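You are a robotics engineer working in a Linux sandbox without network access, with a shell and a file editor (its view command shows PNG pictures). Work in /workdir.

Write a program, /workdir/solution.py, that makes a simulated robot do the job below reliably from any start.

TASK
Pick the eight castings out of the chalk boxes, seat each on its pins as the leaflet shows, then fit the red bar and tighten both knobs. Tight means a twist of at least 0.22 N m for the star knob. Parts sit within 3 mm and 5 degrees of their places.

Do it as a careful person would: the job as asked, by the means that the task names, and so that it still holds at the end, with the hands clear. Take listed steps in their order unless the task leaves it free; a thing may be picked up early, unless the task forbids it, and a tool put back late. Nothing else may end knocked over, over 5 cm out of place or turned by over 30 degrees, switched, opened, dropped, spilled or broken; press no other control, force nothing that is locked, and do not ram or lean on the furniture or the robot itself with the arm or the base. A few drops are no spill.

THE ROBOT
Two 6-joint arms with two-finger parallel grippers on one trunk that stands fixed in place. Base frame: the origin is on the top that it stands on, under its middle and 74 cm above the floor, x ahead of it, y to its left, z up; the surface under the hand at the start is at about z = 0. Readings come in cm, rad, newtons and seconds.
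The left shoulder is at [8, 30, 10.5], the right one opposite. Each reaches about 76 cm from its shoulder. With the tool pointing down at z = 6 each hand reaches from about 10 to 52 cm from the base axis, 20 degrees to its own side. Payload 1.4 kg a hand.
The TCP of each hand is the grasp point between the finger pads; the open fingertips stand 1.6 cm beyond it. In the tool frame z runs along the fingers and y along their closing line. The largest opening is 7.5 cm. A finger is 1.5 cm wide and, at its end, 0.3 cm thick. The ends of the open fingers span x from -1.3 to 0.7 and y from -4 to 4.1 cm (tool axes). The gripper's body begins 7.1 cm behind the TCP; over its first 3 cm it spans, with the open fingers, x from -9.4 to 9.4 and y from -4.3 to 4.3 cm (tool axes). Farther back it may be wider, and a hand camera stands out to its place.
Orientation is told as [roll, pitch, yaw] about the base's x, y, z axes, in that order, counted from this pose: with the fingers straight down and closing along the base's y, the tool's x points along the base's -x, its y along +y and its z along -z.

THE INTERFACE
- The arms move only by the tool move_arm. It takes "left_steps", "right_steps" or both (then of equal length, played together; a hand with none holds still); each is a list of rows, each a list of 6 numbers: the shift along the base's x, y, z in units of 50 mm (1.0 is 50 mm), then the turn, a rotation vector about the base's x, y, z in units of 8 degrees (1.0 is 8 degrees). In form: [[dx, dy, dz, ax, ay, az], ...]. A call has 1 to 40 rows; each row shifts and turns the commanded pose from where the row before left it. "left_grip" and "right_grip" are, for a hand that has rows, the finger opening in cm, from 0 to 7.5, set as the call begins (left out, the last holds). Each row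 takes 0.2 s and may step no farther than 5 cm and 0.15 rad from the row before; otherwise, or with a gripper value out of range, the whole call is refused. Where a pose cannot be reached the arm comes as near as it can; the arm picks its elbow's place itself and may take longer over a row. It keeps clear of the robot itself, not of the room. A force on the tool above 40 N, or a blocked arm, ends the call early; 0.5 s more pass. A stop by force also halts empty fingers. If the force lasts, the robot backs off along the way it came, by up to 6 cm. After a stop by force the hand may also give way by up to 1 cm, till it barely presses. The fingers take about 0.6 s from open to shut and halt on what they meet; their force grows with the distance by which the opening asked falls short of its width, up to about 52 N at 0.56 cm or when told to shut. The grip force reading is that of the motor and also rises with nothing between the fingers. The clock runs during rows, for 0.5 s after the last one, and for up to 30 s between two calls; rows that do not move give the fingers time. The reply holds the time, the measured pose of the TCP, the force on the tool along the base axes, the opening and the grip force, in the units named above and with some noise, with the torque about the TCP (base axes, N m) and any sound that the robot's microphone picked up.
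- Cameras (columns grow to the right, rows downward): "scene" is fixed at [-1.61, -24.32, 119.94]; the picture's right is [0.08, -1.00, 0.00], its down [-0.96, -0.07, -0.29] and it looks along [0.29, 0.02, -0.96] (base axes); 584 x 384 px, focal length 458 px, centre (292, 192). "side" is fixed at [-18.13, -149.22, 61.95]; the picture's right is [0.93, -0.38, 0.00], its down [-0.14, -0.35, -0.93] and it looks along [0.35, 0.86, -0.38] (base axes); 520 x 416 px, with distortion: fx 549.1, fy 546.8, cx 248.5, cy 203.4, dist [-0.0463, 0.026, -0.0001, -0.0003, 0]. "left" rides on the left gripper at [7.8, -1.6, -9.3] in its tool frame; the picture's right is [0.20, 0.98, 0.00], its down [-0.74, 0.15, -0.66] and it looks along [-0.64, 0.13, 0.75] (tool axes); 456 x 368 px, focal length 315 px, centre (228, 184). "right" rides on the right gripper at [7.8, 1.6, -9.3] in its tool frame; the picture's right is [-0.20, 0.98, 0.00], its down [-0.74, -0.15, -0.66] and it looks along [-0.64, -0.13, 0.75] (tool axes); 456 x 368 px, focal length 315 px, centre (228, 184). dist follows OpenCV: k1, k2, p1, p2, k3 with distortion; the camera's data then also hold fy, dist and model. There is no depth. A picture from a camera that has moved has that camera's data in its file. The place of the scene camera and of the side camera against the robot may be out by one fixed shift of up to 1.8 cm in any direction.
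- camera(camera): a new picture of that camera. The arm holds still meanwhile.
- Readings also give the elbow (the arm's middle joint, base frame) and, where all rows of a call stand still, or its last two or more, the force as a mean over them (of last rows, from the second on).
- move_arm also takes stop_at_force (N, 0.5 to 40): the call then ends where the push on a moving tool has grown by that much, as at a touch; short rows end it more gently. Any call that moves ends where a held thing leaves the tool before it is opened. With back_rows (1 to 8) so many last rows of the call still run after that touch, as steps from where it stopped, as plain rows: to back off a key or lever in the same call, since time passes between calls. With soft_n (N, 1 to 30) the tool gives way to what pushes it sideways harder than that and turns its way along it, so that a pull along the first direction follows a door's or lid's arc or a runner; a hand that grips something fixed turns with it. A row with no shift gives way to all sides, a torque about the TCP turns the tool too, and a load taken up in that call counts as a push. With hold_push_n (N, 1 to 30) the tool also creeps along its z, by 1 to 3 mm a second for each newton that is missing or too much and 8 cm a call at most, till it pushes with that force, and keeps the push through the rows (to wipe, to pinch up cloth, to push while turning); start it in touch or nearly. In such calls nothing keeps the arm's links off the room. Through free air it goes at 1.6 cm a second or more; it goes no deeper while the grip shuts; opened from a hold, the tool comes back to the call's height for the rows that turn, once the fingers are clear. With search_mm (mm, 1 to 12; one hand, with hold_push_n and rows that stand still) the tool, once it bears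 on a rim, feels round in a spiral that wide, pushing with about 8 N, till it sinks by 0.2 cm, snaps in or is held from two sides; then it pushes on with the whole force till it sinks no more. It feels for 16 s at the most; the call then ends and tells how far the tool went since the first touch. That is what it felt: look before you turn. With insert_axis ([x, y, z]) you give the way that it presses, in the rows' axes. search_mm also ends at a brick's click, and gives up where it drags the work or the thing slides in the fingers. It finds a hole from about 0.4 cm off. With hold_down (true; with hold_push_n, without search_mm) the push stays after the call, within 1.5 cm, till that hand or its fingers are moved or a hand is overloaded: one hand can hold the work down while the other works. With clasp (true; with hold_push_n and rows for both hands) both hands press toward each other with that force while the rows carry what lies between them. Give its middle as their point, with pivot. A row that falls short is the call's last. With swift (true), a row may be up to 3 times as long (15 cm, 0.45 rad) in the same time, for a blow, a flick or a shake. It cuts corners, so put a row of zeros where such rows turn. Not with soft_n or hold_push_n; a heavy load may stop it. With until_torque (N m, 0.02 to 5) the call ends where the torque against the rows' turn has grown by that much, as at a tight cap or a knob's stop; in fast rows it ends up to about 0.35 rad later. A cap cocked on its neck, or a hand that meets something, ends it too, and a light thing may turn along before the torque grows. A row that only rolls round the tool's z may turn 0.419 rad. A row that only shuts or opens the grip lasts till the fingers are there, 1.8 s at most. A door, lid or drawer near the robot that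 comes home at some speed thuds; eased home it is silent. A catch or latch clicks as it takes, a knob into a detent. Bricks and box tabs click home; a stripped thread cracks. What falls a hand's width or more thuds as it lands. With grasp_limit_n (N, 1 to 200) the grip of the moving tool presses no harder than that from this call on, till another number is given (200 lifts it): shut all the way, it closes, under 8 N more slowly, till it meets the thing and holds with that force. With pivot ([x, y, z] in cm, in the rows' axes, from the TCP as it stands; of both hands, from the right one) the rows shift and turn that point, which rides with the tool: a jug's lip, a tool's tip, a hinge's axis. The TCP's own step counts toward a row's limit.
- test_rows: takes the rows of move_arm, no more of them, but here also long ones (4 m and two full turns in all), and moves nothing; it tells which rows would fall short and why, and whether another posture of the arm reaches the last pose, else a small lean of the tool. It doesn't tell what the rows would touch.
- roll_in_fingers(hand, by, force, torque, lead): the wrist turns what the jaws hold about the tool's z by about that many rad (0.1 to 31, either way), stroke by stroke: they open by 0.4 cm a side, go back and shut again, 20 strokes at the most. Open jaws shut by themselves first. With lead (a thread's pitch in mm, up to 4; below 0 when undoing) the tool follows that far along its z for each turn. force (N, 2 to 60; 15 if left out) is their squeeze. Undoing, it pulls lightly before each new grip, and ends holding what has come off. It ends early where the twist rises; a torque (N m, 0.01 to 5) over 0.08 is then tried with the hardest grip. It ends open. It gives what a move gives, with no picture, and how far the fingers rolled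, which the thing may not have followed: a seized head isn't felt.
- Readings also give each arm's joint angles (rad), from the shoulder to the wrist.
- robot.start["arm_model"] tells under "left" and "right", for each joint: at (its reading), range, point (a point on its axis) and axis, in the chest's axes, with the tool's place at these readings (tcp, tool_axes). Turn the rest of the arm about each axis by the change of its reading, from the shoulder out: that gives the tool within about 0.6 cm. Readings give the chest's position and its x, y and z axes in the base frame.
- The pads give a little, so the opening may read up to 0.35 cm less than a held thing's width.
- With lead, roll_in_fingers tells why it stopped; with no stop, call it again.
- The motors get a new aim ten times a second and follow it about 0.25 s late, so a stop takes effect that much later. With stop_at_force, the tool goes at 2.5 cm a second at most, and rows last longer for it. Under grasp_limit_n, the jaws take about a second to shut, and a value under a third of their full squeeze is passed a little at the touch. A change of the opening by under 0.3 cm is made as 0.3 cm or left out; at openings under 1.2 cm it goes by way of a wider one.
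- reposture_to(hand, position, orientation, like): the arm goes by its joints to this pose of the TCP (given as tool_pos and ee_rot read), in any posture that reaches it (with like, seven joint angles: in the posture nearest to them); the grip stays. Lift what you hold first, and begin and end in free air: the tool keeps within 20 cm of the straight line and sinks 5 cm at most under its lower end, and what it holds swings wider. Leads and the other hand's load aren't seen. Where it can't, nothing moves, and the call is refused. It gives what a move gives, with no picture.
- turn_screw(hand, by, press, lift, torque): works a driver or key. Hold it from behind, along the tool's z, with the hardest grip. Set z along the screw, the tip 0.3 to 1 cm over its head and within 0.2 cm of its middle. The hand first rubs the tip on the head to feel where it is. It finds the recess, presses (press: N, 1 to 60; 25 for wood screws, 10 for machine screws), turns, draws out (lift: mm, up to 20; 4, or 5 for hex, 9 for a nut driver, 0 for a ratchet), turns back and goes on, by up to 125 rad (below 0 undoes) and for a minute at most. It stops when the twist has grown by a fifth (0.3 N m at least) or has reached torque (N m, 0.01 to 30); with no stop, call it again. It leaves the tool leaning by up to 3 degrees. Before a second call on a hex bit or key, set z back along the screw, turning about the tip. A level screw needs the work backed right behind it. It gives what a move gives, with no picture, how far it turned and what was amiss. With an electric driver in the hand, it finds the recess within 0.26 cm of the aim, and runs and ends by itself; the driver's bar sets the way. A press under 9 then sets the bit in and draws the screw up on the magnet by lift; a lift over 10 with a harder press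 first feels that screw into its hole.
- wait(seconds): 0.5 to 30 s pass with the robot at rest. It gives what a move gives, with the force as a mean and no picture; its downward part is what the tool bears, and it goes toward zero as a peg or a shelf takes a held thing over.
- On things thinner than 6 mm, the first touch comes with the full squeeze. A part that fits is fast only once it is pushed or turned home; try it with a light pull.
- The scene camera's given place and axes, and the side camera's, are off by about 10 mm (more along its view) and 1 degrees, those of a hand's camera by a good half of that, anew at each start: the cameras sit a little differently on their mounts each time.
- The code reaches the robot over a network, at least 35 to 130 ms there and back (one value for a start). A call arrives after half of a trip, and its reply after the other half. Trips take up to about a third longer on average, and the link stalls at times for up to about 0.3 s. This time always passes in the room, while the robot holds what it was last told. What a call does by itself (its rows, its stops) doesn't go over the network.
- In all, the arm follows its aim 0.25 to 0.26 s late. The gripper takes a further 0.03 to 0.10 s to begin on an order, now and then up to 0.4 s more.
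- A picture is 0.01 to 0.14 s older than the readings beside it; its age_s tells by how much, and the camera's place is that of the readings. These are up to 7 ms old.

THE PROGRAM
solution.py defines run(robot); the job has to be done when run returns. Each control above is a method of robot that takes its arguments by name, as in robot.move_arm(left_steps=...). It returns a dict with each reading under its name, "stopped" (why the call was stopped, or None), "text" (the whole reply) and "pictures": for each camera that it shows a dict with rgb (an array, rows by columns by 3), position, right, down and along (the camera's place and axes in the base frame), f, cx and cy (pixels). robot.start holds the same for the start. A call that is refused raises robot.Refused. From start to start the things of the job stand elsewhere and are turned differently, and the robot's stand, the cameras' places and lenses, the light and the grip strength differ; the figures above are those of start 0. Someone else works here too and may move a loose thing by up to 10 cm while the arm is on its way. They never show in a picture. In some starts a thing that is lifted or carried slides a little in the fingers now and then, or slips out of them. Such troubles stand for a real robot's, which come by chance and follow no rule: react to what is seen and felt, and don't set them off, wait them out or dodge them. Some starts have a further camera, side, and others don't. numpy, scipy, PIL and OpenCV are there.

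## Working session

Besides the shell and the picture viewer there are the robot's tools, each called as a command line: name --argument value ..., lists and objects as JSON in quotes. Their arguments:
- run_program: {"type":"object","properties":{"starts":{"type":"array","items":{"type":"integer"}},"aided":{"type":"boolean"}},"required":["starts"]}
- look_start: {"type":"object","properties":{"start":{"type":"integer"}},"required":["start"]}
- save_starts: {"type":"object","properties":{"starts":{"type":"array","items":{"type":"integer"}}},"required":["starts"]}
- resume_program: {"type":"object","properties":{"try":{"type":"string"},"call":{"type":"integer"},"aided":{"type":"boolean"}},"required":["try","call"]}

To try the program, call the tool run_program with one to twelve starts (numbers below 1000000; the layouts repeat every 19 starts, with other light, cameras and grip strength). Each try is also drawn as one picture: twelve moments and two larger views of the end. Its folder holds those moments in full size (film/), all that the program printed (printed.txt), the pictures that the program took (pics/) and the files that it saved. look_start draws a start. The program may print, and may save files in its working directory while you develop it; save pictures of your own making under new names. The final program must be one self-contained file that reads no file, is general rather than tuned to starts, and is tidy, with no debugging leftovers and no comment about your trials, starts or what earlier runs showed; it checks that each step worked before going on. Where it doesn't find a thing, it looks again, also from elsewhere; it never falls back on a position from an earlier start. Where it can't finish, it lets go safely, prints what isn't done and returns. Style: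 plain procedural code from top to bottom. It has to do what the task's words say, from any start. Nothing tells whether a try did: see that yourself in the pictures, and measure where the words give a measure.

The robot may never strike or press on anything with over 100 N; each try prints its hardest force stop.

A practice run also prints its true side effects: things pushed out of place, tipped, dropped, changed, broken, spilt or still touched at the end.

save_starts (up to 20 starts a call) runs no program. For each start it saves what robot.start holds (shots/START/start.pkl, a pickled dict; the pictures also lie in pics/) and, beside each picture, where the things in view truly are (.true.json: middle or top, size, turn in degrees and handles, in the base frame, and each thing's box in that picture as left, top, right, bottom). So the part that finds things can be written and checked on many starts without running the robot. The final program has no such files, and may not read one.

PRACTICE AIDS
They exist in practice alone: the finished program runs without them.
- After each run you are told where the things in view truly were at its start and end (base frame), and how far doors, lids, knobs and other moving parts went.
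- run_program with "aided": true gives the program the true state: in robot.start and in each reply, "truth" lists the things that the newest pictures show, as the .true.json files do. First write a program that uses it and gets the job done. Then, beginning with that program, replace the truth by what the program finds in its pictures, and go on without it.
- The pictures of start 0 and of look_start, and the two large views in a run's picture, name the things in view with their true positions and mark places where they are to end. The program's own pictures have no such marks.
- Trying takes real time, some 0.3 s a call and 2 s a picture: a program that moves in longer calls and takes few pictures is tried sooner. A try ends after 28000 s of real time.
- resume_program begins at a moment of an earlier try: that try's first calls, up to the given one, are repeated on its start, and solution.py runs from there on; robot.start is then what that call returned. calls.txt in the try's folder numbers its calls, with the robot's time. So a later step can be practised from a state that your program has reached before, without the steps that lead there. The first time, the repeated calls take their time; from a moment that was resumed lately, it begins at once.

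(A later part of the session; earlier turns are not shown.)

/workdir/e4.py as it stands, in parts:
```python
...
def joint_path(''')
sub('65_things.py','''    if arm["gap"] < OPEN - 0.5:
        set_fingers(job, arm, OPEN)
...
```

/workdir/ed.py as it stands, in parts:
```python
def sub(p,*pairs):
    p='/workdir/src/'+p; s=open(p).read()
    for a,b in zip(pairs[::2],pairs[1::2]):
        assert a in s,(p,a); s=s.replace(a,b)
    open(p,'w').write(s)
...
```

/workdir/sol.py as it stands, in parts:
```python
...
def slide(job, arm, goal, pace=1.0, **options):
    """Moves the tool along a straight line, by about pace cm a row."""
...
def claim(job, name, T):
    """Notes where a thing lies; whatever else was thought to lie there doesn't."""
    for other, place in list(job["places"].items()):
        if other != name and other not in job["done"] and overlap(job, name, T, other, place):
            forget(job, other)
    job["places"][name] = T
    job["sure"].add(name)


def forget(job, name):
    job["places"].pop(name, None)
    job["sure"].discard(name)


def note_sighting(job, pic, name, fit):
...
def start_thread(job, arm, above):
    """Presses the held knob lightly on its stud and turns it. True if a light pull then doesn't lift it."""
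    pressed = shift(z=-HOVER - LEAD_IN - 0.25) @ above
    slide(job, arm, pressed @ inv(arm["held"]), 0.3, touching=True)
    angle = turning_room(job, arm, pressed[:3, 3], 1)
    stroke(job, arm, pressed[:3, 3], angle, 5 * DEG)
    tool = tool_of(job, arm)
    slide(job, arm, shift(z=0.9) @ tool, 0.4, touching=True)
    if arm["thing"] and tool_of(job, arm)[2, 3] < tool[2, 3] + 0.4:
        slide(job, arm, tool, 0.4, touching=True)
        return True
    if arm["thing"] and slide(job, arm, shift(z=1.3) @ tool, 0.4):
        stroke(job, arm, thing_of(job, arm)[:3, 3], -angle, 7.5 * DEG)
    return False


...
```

run_program --starts '[157,158,159,160,161,162,163,164,165,166,167,168]' --aided true

```text
start 157: the program ran to its end; ended at 2086 s after 864 calls; force stops 0; side effects: none; picture: runs/024_start157/film.png
truly, at the start (base frame, cm): left-hand steering arm middle [23.6, -12.0, 1.0], turned -86.0 degrees; right-hand hub carrier middle [32.5, 43.0, 1.0], turned -84.0 degrees; drop link middle [21.6, 66.5, 1.0], turned 27.0 degrees; right-hand caliper bracket middle [24.6, -3.5, 1.0], turned -85.0 degrees; left-hand caliper bracket middle [38.8, 51.1, 1.0], turned 94.0 degrees; wishbone middle [59.5, -7.3, 1.0], turned 107.0 degrees; right-hand steering arm middle [21.3, 53.5, 1.0], turned 28.0 degrees; left-hand hub carrier middle [22.3, -31.5, 1.0], turned 134.0 degrees; keeper bar middle [42.4, 12.4, 1.2], turned -90.0 degrees; star knob middle [12.5, 40.2, 1.4], turned -178.0 degrees; star knob middle [38.0, -19.4, 1.4], turned -25.0 degrees; tape measure middle [63.5, -36.0, 3.3], turned -60.0 degrees
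truly, at the end (base frame, cm): left-hand steering arm middle [32.7, 30.8, 2.8], turned -90.0 degrees; right-hand hub carrier middle [32.6, 23.6, 2.8], turned -90.0 degrees; drop link middle [32.7, 16.4, 2.8], turned -90.0 degrees; right-hand caliper bracket middle [32.7, 9.2, 2.8], turned -90.0 degrees; left-hand caliper bracket middle [21.3, 30.8, 2.8], turned 90.0 degrees; wishbone middle [21.6, 23.6, 2.8], turned 90.0 degrees; right-hand steering arm middle [21.4, 16.4, 2.8], turned 90.0 degrees; left-hand hub carrier middle [21.4, 9.2, 2.8], turned 90.0 degrees; keeper bar middle [26.9, 20.0, 5.0], turned -90.0 degrees; star knob middle [27.0, 4.2, 6.0], turned -136.0 degrees; star knob middle [27.0, 35.8, 6.0], turned -77.0 degrees
Done: castings seated, bar fitted, both knobs tight.

start 158: the program ran to its end; ended at 1427 s after 613 calls; force stops 0; side effects: none; picture: runs/024_start158/film.png
truly, at the start (base frame, cm): left-hand steering arm middle [41.5, -34.0, 1.0], turned 105.0 degrees; right-hand hub carrier middle [45.0, 28.2, 1.0], turned 87.0 degrees; drop link middle [9.8, 7.5, 1.0], turned -21.0 degrees; right-hand caliper bracket middle [25.3, -45.7, 1.0], turned -169.0 degrees; left-hand caliper bracket middle [32.0, 20.2, 1.0], turned 31.0 degrees; wishbone middle [22.8, -34.6, 1.0], turned -96.0 degrees; right-hand steering arm middle [23.6, 31.8, 1.0], turned 110.0 degrees; left-hand hub carrier middle [5.3, -45.7, 1.0], turned 46.0 degrees; keeper bar middle [45.6, -4.8, 1.2], turned -84.0 degrees; star knob middle [22.1, 12.6, 1.4], turned -172.0 degrees; star knob middle [44.0, -45.3, 1.4], turned -82.0 degrees; pin jig leaflet middle [60.9, -10.0, 13.3], turned -90.0 degrees; calculator middle [61.5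, 46.0, 1.0], turned -102.0 degrees; tape measure middle [63.5, -66.0, 3.3], turned -60.0 degrees
truly, at the end (base frame, cm): left-hand steering arm middle [32.6, 0.8, 2.8], turned -90.0 degrees; right-hand hub carrier middle [32.6, -6.3, 2.8], turned -90.0 degrees; drop link middle [32.7, -13.6, 2.8], turned -90.0 degrees; right-hand caliper bracket middle [32.7, -20.8, 2.8], turned -90.0 degrees; left-hand caliper bracket middle [21.3, 0.8, 2.8], turned 90.0 degrees; wishbone middle [21.7, -6.4, 2.8], turned 90.0 degrees; right-hand steering arm middle [21.4, -13.6, 2.8], turned 90.0 degrees; left-hand hub carrier middle [21.4, -20.8, 2.8], turned 90.0 degrees; keeper bar middle [27.1, -9.9, 5.0], turned -90.0 degrees; star knob middle [27.0, 5.8, 6.0], turned -32.0 degrees; star knob middle [27.0, -25.8, 6.0], turned 105.0 degrees
Done: castings seated, bar fitted, both knobs tight.

start 159: the program ran to its end; ended at 1424 s after 606 calls; force stops 0; side effects: none; picture: runs/024_start159/film.png
truly, at the start (base frame, cm): left-hand steering arm middle [41.1, -43.8, 1.0], turned 86.0 degrees; right-hand hub carrier middle [14.1, 14.7, 1.0], turned 118.0 degrees; drop link middle [29.8, 32.1, 1.0], turned -53.0 degrees; right-hand caliper bracket middle [23.6, -15.0, 1.0], turned 78.0 degrees; left-hand caliper bracket middle [45.0, 30.5, 1.0], turned 106.0 degrees; wishbone middle [21.7, -35.4, 1.0], turned 70.0 degrees; right-hand steering arm middle [20.7, 48.6, 1.0], turned -165.0 degrees; left-hand hub carrier middle [53.2, -26.6, 1.0], turned 3.0 degrees; keeper bar middle [47.7, 1.4, 1.2], turned -89.0 degrees; star knob middle [48.5, 38.9, 1.4], turned 92.0 degrees; star knob middle [41.2, -21.0, 1.4], turned 118.0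 degrees; pin jig leaflet middle [66.4, 11.3, 13.3], turned -92.0 degrees; tape measure middle [68.5, -51.0, 3.3], turned -60.0 degrees; calculator middle [66.5, 61.0, 1.0], turned -102.0 degrees
truly, at the end (base frame, cm): left-hand steering arm middle [37.6, 15.8, 2.8], turned -91.0 degrees; right-hand hub carrier middle [37.6, 8.6, 2.8], turned -90.0 degrees; drop link middle [37.7, 1.4, 2.8], turned -89.0 degrees; right-hand caliper bracket middle [37.7, -5.8, 2.8], turned -90.0 degrees; left-hand caliper bracket middle [26.3, 15.8, 2.8], turned 90.0 degrees; wishbone middle [26.7, 8.6, 2.8], turned 90.0 degrees; right-hand steering arm middle [26.4, 1.4, 2.8], turned 90.0 degrees; left-hand hub carrier middle [26.4, -5.8, 2.8], turned 90.0 degrees; keeper bar middle [32.0, 4.9, 5.0], turned -90.0 degrees; star knob middle [32.0, 20.8, 6.0], turned 75.0 degrees; star knob middle [32.0, -10.8, 6.0], turned 60.0 degrees
Done: castings seated, bar fitted, both knobs tight.

start 160: the program ran to its end; ended at 1764 s after 727 calls; force stops 0; side effects: none; picture: runs/024_start160/film.png
truly, at the start (base frame, cm): left-hand steering arm middle [42.6, -52.4, 1.0], turned -41.0 degrees; right-hand hub carrier middle [54.2, 23.4, 1.0], turned -24.0 degrees; drop link middle [41.9, 26.9, 1.0], turned 6.0 degrees; right-hand caliper bracket middle [14.1, -42.1, 1.0], turned 91.0 degrees; left-hand caliper bracket middle [13.9, 0.5, 1.0], turned -40.0 degrees; wishbone middle [60.4, -48.9, 1.0], turned -59.0 degrees; right-hand steering arm middle [24.2, 28.9, 1.0], turned -146.0 degrees; left-hand hub carrier middle [28.4, -49.0, 1.0], turned 50.0 degrees; keeper bar middle [49.8, -6.3, 1.2], turned 95.0 degrees; star knob middle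 [22.6, 10.3, 1.4], turned 77.0 degrees; star knob middle [41.6, -36.3, 1.4], turned 104.0 degrees; calculator middle [66.5, 41.0, 1.0], turned -102.0 degrees
truly, at the end (base frame, cm): left-hand steering arm middle [37.6, -4.2, 2.8], turned -90.0 degrees; right-hand hub carrier middle [37.6, -11.4, 2.8], turned -90.0 degrees; drop link middle [37.7, -18.6, 2.8], turned -90.0 degrees; right-hand caliper bracket middle [37.7, -25.8, 2.8], turned -90.0 degrees; left-hand caliper bracket middle [26.3, -4.2, 2.8], turned 90.0 degrees; wishbone middle [26.6, -11.4, 2.8], turned 90.0 degrees; right-hand steering arm middle [26.4, -18.6, 2.8], turned 90.0 degrees; left-hand hub carrier middle [26.4, -25.8, 2.8], turned 90.0 degrees; keeper bar middle [32.0, -15.0, 5.0], turned 90.0 degrees; star knob middle [32.0, 0.8, 6.0], turned -136.0 degrees; star knob middle [32.0, -30.8, 6.0], turned 152.0 degrees
Done: castings seated, bar fitted, both knobs tight.

start 161: the program ran to its end; ended at 1627 s after 665 calls; force stops 0; side effects: none; picture: runs/024_start161/film.png
truly, at the start (base frame, cm): left-hand steering arm middle [33.6, -20.0, 1.0], turned -173.0 degrees; right-hand hub carrier middle [9.9, 51.3, 1.0], turned -91.0 degrees; drop link middle [47.4, 64.7, 1.0], turned -96.0 degrees; right-hand caliper bracket middle [15.0, -1.9, 1.0], turned 137.0 degrees; left-hand caliper bracket middle [37.3, 55.5, 1.0], turned -62.0 degrees; wishbone middle [44.9, -4.0, 1.0], turned 43.0 degrees; right-hand steering arm middle [14.7, 64.8, 1.0], turned 63.0 degrees; left-hand hub carrier middle [18.9, -26.9, 1.0], turned -127.0 degrees; keeper bar middle [50.4, 27.2, 1.2], turned -90.0 degrees; star knob middle [60.9, 50.9, 1.4], turned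 -176.0 degrees; star knob middle [29.1, -9.4, 1.4], turned -42.0 degrees; tape measure middle [68.5, -31.0, 3.3], turned -60.0 degrees
truly, at the end (base frame, cm): left-hand steering arm middle [37.7, 35.8, 2.8], turned -90.0 degrees; right-hand hub carrier middle [37.6, 28.6, 2.8], turned -90.0 degrees; drop link middle [37.7, 21.4, 2.8], turned -90.0 degrees; right-hand caliper bracket middle [37.7, 14.2, 2.8], turned -90.0 degrees; left-hand caliper bracket middle [26.3, 35.8, 2.8], turned 90.0 degrees; wishbone middle [26.7, 28.6, 2.8], turned 90.0 degrees; right-hand steering arm middle [26.3, 21.4, 2.8], turned 90.0 degrees; left-hand hub carrier middle [26.4, 14.2, 2.8], turned 90.0 degrees; keeper bar middle [32.0, 25.0, 5.0], turned -90.0 degrees; star knob middle [32.0, 40.8, 6.0], turned 103.0 degrees; star knob middle [32.0, 9.2, 6.0], turned 164.0 degrees
Done: castings seated, bar fitted, both knobs tight.

start 162: the program ran to its end; ended at 2131 s after 912 calls; force stops 0; side effects: none; picture: runs/024_start162/film.png
truly, at the start (base frame, cm): left-hand steering arm middle [46.4, -68.1, 1.0], turned 18.0 degrees; right-hand hub carrier middle [28.6, 11.3, 1.0], turned -111.0 degrees; drop link middle [16.4, 2.1, 1.0], turned 173.0 degrees; right-hand caliper bracket middle [11.0, -47.9, 1.0], turned 141.0 degrees; left-hand caliper bracket middle [27.2, -2.0, 1.0], turned 145.0 degrees; wishbone middle [30.0, -55.9, 1.0], turned -117.0 degrees; right-hand steering arm middle [38.6, 25.4, 1.0], turned -177.0 degrees; left-hand hub carrier middle [16.7, -67.1, 1.0], turned 99.0 degrees; keeper bar middle [49.8, -35.8, 1.2], turned -91.0 degrees; star knob middle [50.0, -3.4, 1.4], turned -148.0 degrees; star knob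 middle [24.9, -46.4, 1.4], turned -97.0 degrees; calculator middle [66.5, 31.0, 1.0], turned -102.0 degrees
truly, at the end (base frame, cm): left-hand steering arm middle [37.7, -14.2, 2.8], turned -90.0 degrees; right-hand hub carrier middle [37.6, -21.4, 2.8], turned -90.0 degrees; drop link middle [37.7, -28.6, 2.8], turned -90.0 degrees; right-hand caliper bracket middle [37.7, -35.8, 2.8], turned -90.0 degrees; left-hand caliper bracket middle [26.3, -14.2, 2.8], turned 90.0 degrees; wishbone middle [26.7, -21.4, 2.8], turned 90.0 degrees; right-hand steering arm middle [26.4, -28.6, 2.8], turned 90.0 degrees; left-hand hub carrier middle [26.4, -35.8, 2.8], turned 90.0 degrees; keeper bar middle [31.9, -25.0, 5.0], turned 90.0 degrees; star knob middle [32.0, -9.2, 6.0], turned 76.0 degrees; star knob middle [32.0, -40.8, 6.0], turned 134.0 degrees; hub nut middle [25.0, 94.5, 0.7], turned -80.0 degrees
Done: castings seated, bar fitted, both knobs tight.

start 163: the program ran to its end; ended at 2298 s after 923 calls; force stops 0; side effects: none; picture: runs/024_start163/film.png
truly, at the start (base frame, cm): left-hand steering arm middle [42.6, -30.1, 1.0], turned -19.0 degrees; right-hand hub carrier middle [23.5, 45.2, 1.0], turned -14.0 degrees; drop link middle [15.0, 59.6, 1.0], turned 142.0 degrees; right-hand caliper bracket middle [8.6, -13.8, 1.0], turned 58.0 degrees; left-hand caliper bracket middle [48.9, 47.8, 1.0], turned -40.0 degrees; wishbone middle [28.5, -14.2, 1.0], turned -159.0 degrees; right-hand steering arm middle [2.5, 49.2, 1.0], turned 121.0 degrees; left-hand hub carrier middle [24.4, -35.7, 1.0], turned -52.0 degrees; keeper bar middle [45.2, 15.9, 1.2], turned -97.0 degrees; star knob middle [35.3, 51.6,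 1.4], turned 114.0 degrees; star knob middle [53.9, -16.4, 1.4], turned -138.0 degrees; pin jig leaflet middle [61.4, 17.1, 13.3], turned -90.0 degrees; tape measure middle [63.5, -41.0, 3.3], turned -60.0 degrees
truly, at the end (base frame, cm): left-hand steering arm middle [32.7, 25.8, 2.8], turned -90.0 degrees; right-hand hub carrier middle [32.6, 18.6, 2.8], turned -90.0 degrees; drop link middle [32.7, 11.4, 2.8], turned -89.0 degrees; right-hand caliper bracket middle [32.7, 4.2, 2.8], turned -90.0 degrees; left-hand caliper bracket middle [21.3, 25.8, 2.8], turned 90.0 degrees; wishbone middle [21.7, 18.6, 2.8], turned 90.0 degrees; right-hand steering arm middle [21.3, 11.4, 2.8], turned 90.0 degrees; left-hand hub carrier middle [21.4, 4.3, 2.8], turned 90.0 degrees; keeper bar middle [27.1, 15.1, 5.0], turned -90.0 degrees; star knob middle [27.0, 30.8, 6.0], turned 88.0 degrees; star knob middle [27.0, -0.8, 6.0], turned -163.0 degrees
Done: castings seated, bar fitted, both knobs tight.

start 164: the program ran to its end; ended at 1950 s after 822 calls; force stops 0; side effects: none; picture: runs/024_start164/film.png
truly, at the start (base frame, cm): left-hand steering arm middle [49.6, -16.2, 1.0], turned -56.0 degrees; right-hand hub carrier middle [17.0, 43.7, 1.0], turned -55.0 degrees; drop link middle [23.9, 62.8, 1.0], turned -92.0 degrees; right-hand caliper bracket middle [12.6, 9.0, 1.0], turned 172.0 degrees; left-hand caliper bracket middle [40.8, 54.3, 1.0], turned -38.0 degrees; wishbone middle [50.0, -1.5, 1.0], turned 175.0 degrees; right-hand steering arm middle [6.1, 59.7, 1.0], turned -163.0 degrees; left-hand hub carrier middle [16.3, -19.7, 1.0], turned -141.0 degrees; keeper bar middle [49.4, 24.0, 1.2], turned -99.0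 degrees; star knob middle [55.4, 55.4, 1.4], turned 172.0 degrees; star knob middle [25.1, -3.6, 1.4], turned 104.0 degrees; tape measure middle [68.5, -31.0, 3.3], turned -60.0 degrees
truly, at the end (base frame, cm): left-hand steering arm middle [37.7, 35.8, 2.8], turned -91.0 degrees; right-hand hub carrier middle [37.6, 28.5, 2.8], turned -90.0 degrees; drop link middle [37.7, 21.4, 2.8], turned -90.0 degrees; right-hand caliper bracket middle [37.7, 14.2, 2.8], turned -90.0 degrees; left-hand caliper bracket middle [26.3, 35.8, 2.8], turned 90.0 degrees; wishbone middle [26.6, 28.6, 2.8], turned 90.0 degrees; right-hand steering arm middle [26.4, 21.4, 2.8], turned 90.0 degrees; left-hand hub carrier middle [26.4, 14.2, 2.8], turned 90.0 degrees; keeper bar middle [32.0, 25.0, 5.0], turned 90.0 degrees; star knob middle [32.0, 40.8, 6.0], turned 58.0 degrees; star knob middle [32.0, 9.2, 6.0], turned 180.0 degrees
Done: castings seated, bar fitted, both knobs tight.

start 165: the program ran to its end; ended at 1857 s after 771 calls; force stops 0; side effects: none; picture: runs/024_start165/film.png
truly, at the start (base frame, cm): left-hand steering arm middle [46.0, -26.4, 1.0], turned 28.0 degrees; right-hand hub carrier middle [18.9, 40.3, 1.0], turned 177.0 degrees; drop link middle [31.4, 65.1, 1.0], turned 108.0 degrees; right-hand caliper bracket middle [35.3, -8.7, 1.0], turned 2.0 degrees; left-hand caliper bracket middle [47.8, 40.9, 1.0], turned 49.0 degrees; wishbone middle [15.2, -15.8, 1.0], turned -138.0 degrees; right-hand steering arm middle [10.8, 53.9, 1.0], turned 62.0 degrees; left-hand hub carrier middle [27.2, -33.7, 1.0], turned -24.0 degrees; keeper bar middle [48.3, 14.8, 1.2], turned -91.0 degrees; star knob middle [29.1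, 39.9, 1.4], turned -80.0 degrees; star knob middle [27.9, -23.5, 1.4], turned 90.0 degrees; pin jig leaflet middle [63.8, 11.5, 13.3], turned -85.0 degrees; tape measure middle [68.5, -41.0, 3.3], turned -60.0 degrees
truly, at the end (base frame, cm): left-hand steering arm middle [37.7, 25.8, 2.8], turned -90.0 degrees; right-hand hub carrier middle [37.6, 18.6, 2.8], turned -90.0 degrees; drop link middle [37.7, 11.4, 2.8], turned -90.0 degrees; right-hand caliper bracket middle [37.7, 4.2, 2.8], turned -90.0 degrees; left-hand caliper bracket middle [26.3, 25.8, 2.8], turned 90.0 degrees; wishbone middle [26.7, 18.6, 2.8], turned 90.0 degrees; right-hand steering arm middle [26.4, 11.4, 2.8], turned 90.0 degrees; left-hand hub carrier middle [26.4, 4.2, 2.8], turned 90.0 degrees; keeper bar middle [32.0, 15.1, 5.0], turned -90.0 degrees; star knob middle [32.0, 30.8, 6.0], turned 29.0 degrees; star knob middle [32.0, -0.8, 6.0], turned 15.0 degrees
Done: castings seated, bar fitted, both knobs tight.

start 166: the program ran to its end; ended at 1639 s after 699 calls; force stops 0; side effects: none; picture: runs/024_start166/film.png
truly, at the start (base frame, cm): left-hand steering arm middle [39.2, -69.1, 1.0], turned 42.0 degrees; right-hand hub carrier middle [27.4, -4.8, 1.0], turned -85.0 degrees; drop link middle [41.2, 15.8, 1.0], turned -170.0 degrees; right-hand caliper bracket middle [16.2, -36.1, 1.0], turned 6.0 degrees; left-hand caliper bracket middle [11.4, -6.3, 1.0], turned -24.0 degrees; wishbone middle [44.2, -52.9, 1.0], turned -63.0 degrees; right-hand steering arm middle [19.8, 8.1, 1.0], turned -54.0 degrees; left-hand hub carrier middle [24.1, -60.8, 1.0], turned 83.0 degrees; keeper bar middle [49.4, -25.9, 1.2], turned -98.0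 degrees; star knob middle [42.3, -0.5, 1.4], turned -8.0 degrees; star knob middle [27.5, -47.8, 1.4], turned 127.0 degrees; calculator middle [66.5, 31.0, 1.0], turned -102.0 degrees
truly, at the end (base frame, cm): left-hand steering arm middle [37.7, -14.2, 2.8], turned -90.0 degrees; right-hand hub carrier middle [37.6, -21.4, 2.8], turned -90.0 degrees; drop link middle [37.7, -28.6, 2.8], turned -90.0 degrees; right-hand caliper bracket middle [37.7, -35.8, 2.8], turned -90.0 degrees; left-hand caliper bracket middle [26.3, -14.2, 2.8], turned 90.0 degrees; wishbone middle [26.7, -21.4, 2.8], turned 90.0 degrees; right-hand steering arm middle [26.4, -28.6, 2.8], turned 89.0 degrees; left-hand hub carrier middle [26.4, -35.8, 2.8], turned 90.0 degrees; keeper bar middle [32.1, -24.9, 5.0], turned -90.0 degrees; star knob middle [32.0, -9.2, 6.0], turned 74.0 degrees; star knob middle [32.0, -40.8, 6.0], turned 0.0 degrees; hub nut middle [25.0, 94.5, 0.7], turned -80.0 degrees
Done: castings seated, bar fitted, both knobs tight.

start 167: the program ran to its end; ended at 1823 s after 762 calls; force stops 0; side effects: none; picture: runs/024_start167/film.png
truly, at the start (base frame, cm): left-hand steering arm middle [41.1, -33.1, 1.0], turned 175.0 degrees; right-hand hub carrier middle [13.6, 14.5, 1.0], turned 129.0 degrees; drop link middle [56.2, 28.3, 1.0], turned -74.0 degrees; right-hand caliper bracket middle [21.4, -31.4, 1.0], turned 100.0 degrees; left-hand caliper bracket middle [40.8, 23.7, 1.0], turned 48.0 degrees; wishbone middle [25.0, -47.3, 1.0], turned 99.0 degrees; right-hand steering arm middle [27.7, 26.1, 1.0], turned -37.0 degrees; left-hand hub carrier middle [53.4, -47.8, 1.0], turned -72.0 degrees; keeper bar middle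 [50.2, -8.3, 1.2], turned 88.0 degrees; star knob middle [41.3, 14.3, 1.4], turned 39.0 degrees; star knob middle [62.5, -33.8, 1.4], turned 11.0 degrees; calculator middle [66.5, 51.0, 1.0], turned -102.0 degrees; pin jig leaflet middle [65.6, -8.0, 13.3], turned -88.0 degrees
truly, at the end (base frame, cm): left-hand steering arm middle [37.6, 5.8, 2.8], turned -90.0 degrees; right-hand hub carrier middle [37.6, -1.3, 2.8], turned -90.0 degrees; drop link middle [37.7, -8.6, 2.8], turned -90.0 degrees; right-hand caliper bracket middle [37.6, -15.8, 2.8], turned -90.0 degrees; left-hand caliper bracket middle [26.3, 5.8, 2.8], turned 90.0 degrees; wishbone middle [26.6, -1.4, 2.8], turned 90.0 degrees; right-hand steering arm middle [26.4, -8.6, 2.8], turned 90.0 degrees; left-hand hub carrier middle [26.4, -15.8, 2.8], turned 89.0 degrees; keeper bar middle [31.9, -5.0, 5.0], turned 90.0 degrees; star knob middle [32.0, 10.8, 6.0], turned 118.0 degrees; star knob middle [32.0, -20.8, 6.0], turned 115.0 degrees
Done: castings seated, bar fitted, both knobs tight.

start 168: the program ran to its end; ended at 1976 s after 826 calls; force stops 0; side effects: none; picture: runs/024_start168/film.png
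truly, at the start (base frame, cm): left-hand steering arm middle [37.1, -23.8, 1.0], turned -163.0 degrees; right-hand hub carrier middle [15.4, 48.1, 1.0], turned 25.0 degrees; drop link middle [1.1, 47.8, 1.0], turned 96.0 degrees; right-hand caliper bracket middle [13.2, -0.2, 1.0], turned -92.0 degrees; left-hand caliper bracket middle [31.9, 59.2, 1.0], turned -49.0 degrees; wishbone middle [22.0, -28.9, 1.0], turned 56.0 degrees; right-hand steering arm middle [16.8, 70.6, 1.0], turned 109.0 degrees; left-hand hub carrier middle [22.6, -14.9, 1.0], turned -71.0 degrees; keeper bar middle [45.7, 26.4, 1.2], turned -92.0 degrees; star knob middle [35.3, 40.8, 1.4], turned -147.0 degrees; star knob middle [42.3, -11.2, 1.4], turned 101.0 degrees; pin jig leaflet middle [61.2, 19.4, 13.3], turned -93.0 degrees; tape measure middle [63.5, -36.0, 3.3], turned -60.0 degrees
truly, at the end (base frame, cm): left-hand steering arm middle [32.6, 30.9, 2.8], turned -90.0 degrees; right-hand hub carrier middle [32.6, 23.6, 2.8], turned -90.0 degrees; drop link middle [32.7, 16.4, 2.8], turned -89.0 degrees; right-hand caliper bracket middle [32.7, 9.2, 2.8], turned -90.0 degrees; left-hand caliper bracket middle [21.2, 30.8, 2.8], turned 90.0 degrees; wishbone middle [21.6, 23.6, 2.8], turned 90.0 degrees; right-hand steering arm middle [21.4, 16.4, 2.8], turned 90.0 degrees; left-hand hub carrier middle [21.4, 9.2, 2.8], turned 90.0 degrees; keeper bar middle [27.1, 19.9, 5.0], turned -90.0 degrees; star knob middle [27.0, 35.8, 6.0], turned 104.0 degrees; star knob middle [27.0, 4.2, 6.0], turned -136.0 degrees
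Done: castings seated, bar fitted, both knobs tight.
```

```bash
cd /workdir; rm -rf src_024; cp -r src src_024; cp sol.py sol_v24.py; for s in $(seq 157 168); do echo "$s drops $(grep -ac DROPPED runs/024_start$s/log.txt) onjig $(grep -a DROPPED runs/024_start$s/log.txt | grep -c ' jig ') looks $(grep -ac ' pics [0-9]' runs/024_start$s/log.txt) rejected $(grep -ac 'found False' runs/024_start$s/log.txt) rightings $(grep -ac ' set_upright' runs/024_start$s/log.txt)"; done; cat src/10_geom.py | sed -n 1,96p; sed -n 60,115p src/20_edges.py
```

```text
157 drops 3 onjig 2 looks 16 rejected 7 rightings 5
158 drops 2 onjig 2 looks 4 rejected 0 rightings 2
159 drops 2 onjig 2 looks 4 rejected 0 rightings 2
160 drops 3 onjig 3 looks 10 rejected 0 rightings 5
161 drops 2 onjig 1 looks 5 rejected 1 rightings 1
162 drops 3 onjig 2 looks 15 rejected 0 rightings 8
163 drops 3 onjig 3 looks 18 rejected 5 rightings 6
164 drops 5 onjig 4 looks 13 rejected 0 rightings 6
165 drops 2 onjig 2 looks 11 rejected 0 rightings 7
166 drops 2 onjig 2 looks 8 rejected 0 rightings 5
167 drops 2 onjig 2 looks 10 rejected 1 rightings 5
168 drops 3 onjig 3 looks 14 rejected 1 rightings 7


# ---------------------------------------------------------------- poses

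def turn(x=0.0, y=0.0, z=0.0):
    """The pose that turns by this rotation vector."""
    T = np.eye(4)
    T[:3, :3] = cv2.Rodrigues(np.array([x, y, z], float))[0]
    return T


def shift(x=0.0, y=0.0, z=0.0):
    T = np.eye(4)
    T[:3, 3] = x, y, z
    return T


def flat(x, y, yaw, z=0.0):
    """The pose of a thing that lies level."""
    return shift(x, y, z) @ turn(z=yaw)


def twist(v):
    """The pose of six numbers: rotation vector, then shift."""
    return shift(*v[3:6]) @ turn(*v[:3])


def untwist(T):
    return np.r_[Rotation.from_matrix(T[:3, :3]).as_rotvec(), T[:3, 3]]


def yaw_of(T):
    return np.arctan2(T[1, 0] - T[0, 1], T[0, 0] + T[1, 1])


def tilt_of(T):
    return np.arccos(np.clip(T[2, 2], -1, 1))


def levelled(T, z=None):
    return flat(T[0, 3], T[1, 3], yaw_of(T), T[2, 3] if z is None else z)


def apply(T, points):
    return np.asarray(points) @ T[:3, :3].T + T[:3, 3]


def apply_each(poses, points):
    return np.swapaxes(poses[..., :3, :3] @ points.T + poses[..., :3, 3:], -1, -2)


def at_height(xy, z):
    xy = np.asarray(xy, float)
    return np.concatenate([xy, np.broadcast_to(z, xy.shape[:-1])[..., None]], -1)


def spokes(count):
    angles = np.arange(count) * 2 * np.pi / count
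    return np.c_[np.cos(angles), np.sin(angles)]


def hinge(axis, angles):
    """A stack of poses that turn about the x, y or z axis (0, 1, 2)."""
    T = np.tile(np.eye(4), np.shape(angles) + (1, 1))
    i, j = (axis + 1) % 3, (axis + 2) % 3
    T[..., i, i] = T[..., j, j] = np.cos(angles)
    T[..., j, i], T[..., i, j] = np.sin(angles), -np.sin(angles)
    return T


def forward(side, q):
    """The tool's pose at joint angles (azimuth, shoulder, elbow, pitch, yaw, roll), or a stack of such."""
    azimuth, shoulder, elbow, pitch, yaw, roll = np.moveaxis(q, -1, 0)
    return (shift(*BASE[side], SHOULDER_Z) @ hinge(2, azimuth) @ shift(SHOULDER_OUT) @ hinge(1, shoulder)
            @ shift(z=UPPER_ARM) @ hinge(1, elbow - np.pi / 2) @ shift(FOREARM[0], 0, FOREARM[1])
            @ hinge(1, pitch - np.pi / 2) @ shift(z=-WRIST) @ hinge(0, yaw) @ shift(z=-HAND)
            @ hinge(2, roll) @ shift(-TCP_OUT) @ DOWN)


def inverse(side, T):
    """The joint angles for one tool pose or a stack of them. Too far a pose gives a straight elbow."""
    x, z = T[..., :3, 0], T[..., :3, 2]
    w = T[..., :3, 3] - TCP_OUT * x - HAND * z - [*BASE[side], SHOULDER_Z]
    azimuth = np.arctan2(w[..., 1], w[..., 0])
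    c, s = np.cos(azimuth), np.sin(azimuth)
    yaw = np.arcsin(np.clip(c * z[..., 1] - s * z[..., 0], -1, 1))
    pitch = np.arctan2(-c * z[..., 0] - s * z[..., 1], -z[..., 2])
    ahead = np.stack([c * np.cos(pitch), s * np.cos(pitch), -np.sin(pitch)], -1)
    roll = np.arctan2(-(x * np.cross(ahead, z)).sum(-1), -(x * ahead).sum(-1))
    r = np.hypot(w[..., 0], w[..., 1]) - SHOULDER_OUT + WRIST * np.sin(pitch)
    h = w[..., 2] + WRIST * np.cos(pitch)
    length = np.hypot(*FOREARM)
    bend = np.arccos(np.clip((r * r + h * h - UPPER_ARM ** 2 - length ** 2) / (2 * UPPER_ARM * length), -1, 1))
    shoulder = np.arctan2(r, h) - np.arctan2(length * np.sin(bend), UPPER_ARM + length * np.cos(bend))
    elbow = bend + np.arctan2(FOREARM[1], FOREARM[0])
    return np.stack([azimuth, shoulder, elbow, pitch + np.pi - shoulder - elbow, yaw, roll], -1)

def best_shift(pic, channel, edges, T, shifts, blur=1.5):
    """Of T moved by each of these shifts, the pose whose edges match best, and its score."""
    image = cv2.GaussianBlur(pic[channel], (0, 0), blur)
    normal = edge_pixels(pic, T, edges)[1] * blur
    uv = project(pic, T, edges[:, 0] + shifts[:, None])
    slope = sample(image, uv + normal) - sample(image, uv - normal)
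    score = (np.tanh(slope / 0.12) * in_sight(pic, uv)).mean(1)
    return T @ shift(*shifts[score.argmax()]), score.max()


def linearised(function, v):
    value = function(v)
    return value, np.stack([(function(v + 1e-3 * d) - value) / 1e-3 for d in np.eye(len(v))], 1)


def solve(residuals, v, steps, soft):
    """Gauss-Newton steps on robustly weighted pixel errors and a unit prior: result and covariance."""
    for _ in range(steps):
        r, jacobian = linearised(residuals, v)
        weighted = jacobian.T / (1 + (r / soft) ** 2) * PIXEL_WEIGHT
        covariance = inv(weighted @ jacobian + np.eye(len(v)))
        v = v - covariance @ (weighted @ r + v)
    return v, covariance


def fit_edges(pic, channel, edges, prior, spread, start=None, reaches=(6, 4, 2.5, 1.5)):
    """The pose near the prior that lays the model on the picture's edges.

    spread is the prior's uncertainty as a twist. The result also has the pose's covariance, the
    share of the model that is in sight, and the share of that which lies on edges.
    """
    v = np.zeros(6) if start is None else untwist(inv(prior) @ start) / spread
    for reach in reaches:
        uv, normal = edge_pixels(pic, prior @ twist(v * spread), edges)
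        steps = np.arange(-reach - 1, reach + 1.1, 0.25)
        profile = sample(pic[channel], uv[:, None] + steps[:, None] * normal[:, None])
        slope, steps = profile[:, 8:] - profile[:, :-8], steps[4:-4]
        pick = (slope * np.exp(-0.5 * (steps / reach) ** 2)).argmax(1)
        seen = in_sight(pic, uv)
        good = seen & (slope[np.arange(len(uv)), pick] > 0.06) & (abs(steps[pick]) < reach)
        goal = ((uv + steps[pick, None] * normal) * normal).sum(1)

        def errors(v):
            return ((project(pic, prior @ twist(v * spread), edges[:, 0]) * normal).sum(1) - goal)[good]

        v, covariance = solve(errors, v, 3, reach / 3)
    good[good] = abs(errors(v)) < 1.0
    return dict(pose=prior @ twist(v * spread), covariance=covariance * np.outer(spread, spread),
                good=good, seen=seen.mean(), match=good.sum() / max(seen.sum(), 25))


def grid_of(*spans):
    """All points of a grid, each axis given as (half width, step)."""
    axes = [np.arange(-half, half + 1e-6, step) for half, step in spans]
    return np.stack(np.meshgrid(*axes, indexing="ij"), -1).reshape(-1, len(spans))
```

```bash
cd /workdir; cat src/60_see.py; grep -n '#' sol.py | grep -v -- '-----' | sed -n 38,80p | cut -c1-150
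```

```text
# ---------------------------------------------------------------- looking and learning

def jig_of(belief):
    return flat(*belief[JIG_AT])


def loose_of(belief):
    return flat(*belief[LOOSE_AT])


def aim_camera(job, pic):
    """Gives a hand camera's picture the pose that the belief puts it at."""
    arm = job["arms"][pic["side"]]
    pic["tool"] = pose_at(job["belief"], arm["side"], pic["q"])
    pic["pose"] = pic["tool"] @ arm["mount"]
    return pic


def look(job, arm):
    side = arm["side"]
    pic = prepared(job["robot"].camera(camera=side)["pictures"][side])
    arm["q"] = inverse(side, pic["given"] @ inv(arm["given_mount"]))
    pic = aim_camera(job, dict(pic, side=side, q=arm["q"], gap=arm["gap"]))
    pic["hidden"] = finger_mask(pic, pic["tool"], arm["gap"])
    return pic


def learn(job, pic, place, fit):
    """Updates the belief from one sighting of a thing whose pose is place(belief).

    Returns the thing's pose as the arm should take it from where it is now.
    """
    side, mount = pic["side"], job["arms"][pic["side"]]["mount"]
    seen = inv(pic["pose"]) @ fit["pose"]

    def miss(belief):
        return untwist(inv(pose_at(belief, side, pic["q"]) @ mount @ seen) @ place(belief))

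    blur = 4 * fit["covariance"]
    noise = blur + np.diag(VIEW_NOISE ** 2)
    belief, doubt = job["belief"], job["doubt"]
    for _ in range(2):
        r, jacobian = linearised(miss, belief)
        r = r + jacobian @ (job["belief"] - belief)
        scatter = jacobian @ doubt @ jacobian.T + noise
        surprise = max(1.0, r @ inv(scatter) @ r / 20)
        gain = doubt @ jacobian.T @ inv(scatter + (surprise ** 2 - 1) * noise)
        belief = job["belief"] - gain @ r
    job["belief"], job["doubt"] = belief, doubt - gain @ jacobian @ doubt
    return aim_camera(job, pic)["pose"] @ seen @ twist(blur @ inv(noise) @ miss(belief))


def see_jig(job, pic):
    """The jig's pose as this picture shows it, or as believed where too little of it shows."""
    jig = jig_of(job["belief"])
    fit = fit_jig(pic, job["outlines"], jig, np.array([0.02] * 3 + [0.6] * 3))
    if fit["count"] >= 150 and fit["match"] >= 0.45:
        jig = learn(job, pic, jig_of, fit)
    return jig


def hide(pic, T, points):
    """Leaves what a thing with these outermost points covers out of later fits."""
    corners = np.clip(project(pic, T, points), -2000, 2000).astype(np.int32)
    cv2.fillConvexPoly(pic["hidden"], cv2.convexHull(corners), 1.0)


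def view_poses(target, yaws, leans, distances):
    """Tool poses whose camera has the target in the free part of its picture, with their costs."""
    options = [(yaw, lean, distance) for yaw in yaws for lean in leans for distance in distances]
    poses = [shift(*target) @ turn(z=yaw) @ turn(y=-lean) @ DOWN @ shift(*-(CAMERA_AT + distance * VIEW_RAY))
             for yaw, lean, distance in options]
    return np.array(poses), np.array([distance + 20 * abs(lean) for _, lean, distance in options])


def view_from(job, side, target, yaw, distances, yaw_cost):
    """The best free pose from which this hand sees the target, turned about as wished: (cost, pose)."""
    yaws = yaw + np.arange(-12, 12) * 15 * DEG
    poses, costs = view_poses(target, yaws, np.arange(-10, 31, 10) * DEG, distances)
    costs = costs + yaw_cost * np.repeat(abs(yaws - yaw), len(poses) // len(yaws))
    free = (leeway(job, side, poses) > 0.02) & (clearance(job["wide map"], poses, hand_points(OPEN)) > 2.0)
    costs = np.where(free & (poses[:, 2, 3] > 6.0), costs, np.inf)
    return costs.min(), poses[costs.argmin()]


def fit_mount(arm, pics):
    """Finds where the camera sits on the hand, from the open fingers in its pictures."""
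    fits = []
    for pic in pics:
        pic, edges = dict(pic, pose=arm["given_mount"], hidden=0 * pic["hidden"]), finger_edges(pic["gap"])
        rough = best_shift(pic, "shade", edges, np.eye(4), grid_of(*[(1.6, 0.16)] * 3), 2.5)[0]
        fits.append(fit_edges(pic, "shade", edges, np.eye(4), np.array([0.01] * 3 + [0.6] * 3), rough))
    fits = sorted(fits, key=lambda fit: -fit["match"])[:(len(fits) + 1) // 2]
    arm["mount"] = inv(twist(np.median([untwist(fit["pose"]) for fit in fits], 0))) @ arm["given_mount"]


def calibrate(job, arm, views):
    """Looks at the jig from several sides, to learn where it is and how the arm errs. False if it isn't seen."""
    side, pics, seen = arm["side"], [], False
    jig = jig_of(job["belief"])
    toward = np.arctan2(jig[1, 3] - BASE[side][1], jig[0, 3] - BASE[side][0])
    open_hand(job, arm)
    for x, y, yaw in views:
        cost, pose = view_from(job, side, apply(jig, (x, y, 0)), toward + yaw * DEG, (26, 30, 36), 20.0)
        if np.isfinite(cost) and travel(job, arm, pose):
            pics.append(look(job, arm))
    if pics:
        fit_mount(arm, pics)
    errors = [shift(z=z) @ turn(*np.multiply(angles, DEG)) @ turn(z=half)
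              for *angles, z in grid_of((9, 3), (9, 3), (7, 3.5), (2, 2)) for half in (0.0, np.pi)]
    for pic in pics:
        pic["hidden"] = finger_mask(aim_camera(job, pic), pic["tool"], pic["gap"])
        jig = jig_of(job["belief"])
        fit = search_jig(pic, job["outlines"], jig @ np.array(errors))
        if fit["count"] >= 200 and fit["match"] >= 0.45:
            job["belief"][JIG_AT][2] += np.pi * (jig[:3, 0] @ fit["pose"][:3, 0] < 0)
            learn(job, pic, jig_of, fit)
            seen = True
    return seen


def scene_picture(job):
    """A picture of the scene camera, with the robot masked out."""
    pic = prepared(job["robot"].camera(camera="scene")["pictures"]["scene"])
    pic["pose"] = job["scene fix"] @ pic["given"]
    limbs = [((0, 0, 0), (0, 0, 4), 6.0)]
    for side, arm in job["arms"].items():
        foot, tool = np.array([*BASE[side], 0.0]), tool_of(job, arm)
        elbow = apply(shift(*foot) @ turn(z=arm["q"][0]) @ shift(SHOULDER_OUT, 0, SHOULDER_Z) @ turn(y=arm["q"][1]),
                      (0, 0, UPPER_ARM))
        wrist, body = apply(tool, [(-TCP_OUT, 0, -HAND - WRIST), (0, 0, -7)])
        limbs += [(foot, foot + [0, 0, SHOULDER_Z], 6.5), (foot + [0, 0, SHOULDER_Z], elbow, 5.5),
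                  (elbow, wrist, 7.0), (wrist, body, 9.5)]
    for start, end, radius in limbs:
        points = np.linspace(start, end, 30)
        for pixel, depth in zip(project(pic, np.eye(4), points), apply(inv(pic["pose"]), points)[:, 2]):
            cv2.circle(pic["hidden"], tuple(np.clip(pixel, -5000, 5000).astype(int).tolist()),
                       int(radius * pic["f"] / max(depth, 20)), 1.0, -1)
    return pic


def note_bare_table(job, pic):
    """Notes which cells of the map show nothing but the table, or chalk on it."""
    view, visible = top_view(pic, "shade", MAP[0], np.multiply(MAP[1], MAP_CELL), MAP_CELL, 0.5)
    even = cv2.morphologyEx(view, cv2.MORPH_OPEN, np.ones((5, 5), np.uint8))
    level = np.clip((even - np.median(even[visible])) * 100 + 128, 0, 255).astype(np.uint8)
    odd = abs(level.astype(int) - cv2.medianBlur(level, 61)) > 16
    odd |= top_view(pic, "red", MAP[0], np.multiply(MAP[1], MAP_CELL), MAP_CELL, 0.5)[0] > 0.3
    job["bare"][visible] = cv2.dilate(odd.astype(np.uint8), np.ones((9, 9), np.uint8))[visible] == 0
```

```bash
cd /workdir; python - <<'E'
from ed import *
sub('65_things.py','''    job["places"][name] = T
    job["sure"].add(name)
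''','''    job["places"][name] = T
    job["sure"].add(name)
    job["fallen"].discard(name)
''','''    job["sure"].discard(name)
''','''    job["sure"].discard(name)
    job["fallen"].discard(name)
''')
sub('85_knob.py','''        slide(job, arm, tool, 0.4, touching=True)
        return True
''','''        slide(job, arm, tool, 0.4, touching=True)
        return arm["thing"] is not None
''')
E
./build.sh; cp sol.py solution.py; awk 'length>120' solution.py | wc -l; python -m pyflakes solution.py 2>&1 | head; python lint.py 2>&1 | head; grep -n "open(\|pickle\|truth\|import " solution.py; grep -niE "start [0-9]|trial|earlier run|debug|TODO" solution.py; wc solution.py; diff sol_v24.py solution.py
```

```text
0
python3.13: No module named pyflakes
unused local stops in prism
unused local ring in casting_model
unused local width in knob_model
unused local tool in finger_mask
unused local gap in finger_mask
unused local way in finger_mask
unused local z in finger_mask
unused local spread in search_jig
unused local view in spot_castings
unused local visible in spot_castings
7:import cv2
8:import numpy as np
9:from numpy.linalg import inv, norm
10:from scipy.ndimage import map_coordinates
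11:from scipy.optimize import minimize
12:from scipy.spatial.distance import cdist
13:from scipy.spatial.transform import Rotation
  2205  14744 111954 solution.py
1253a1254
>     job["fallen"].discard(name)
1258a1260
>     job["fallen"].discard(name)
2029c2031
<         return True
---
>         return arm["thing"] is not None
```

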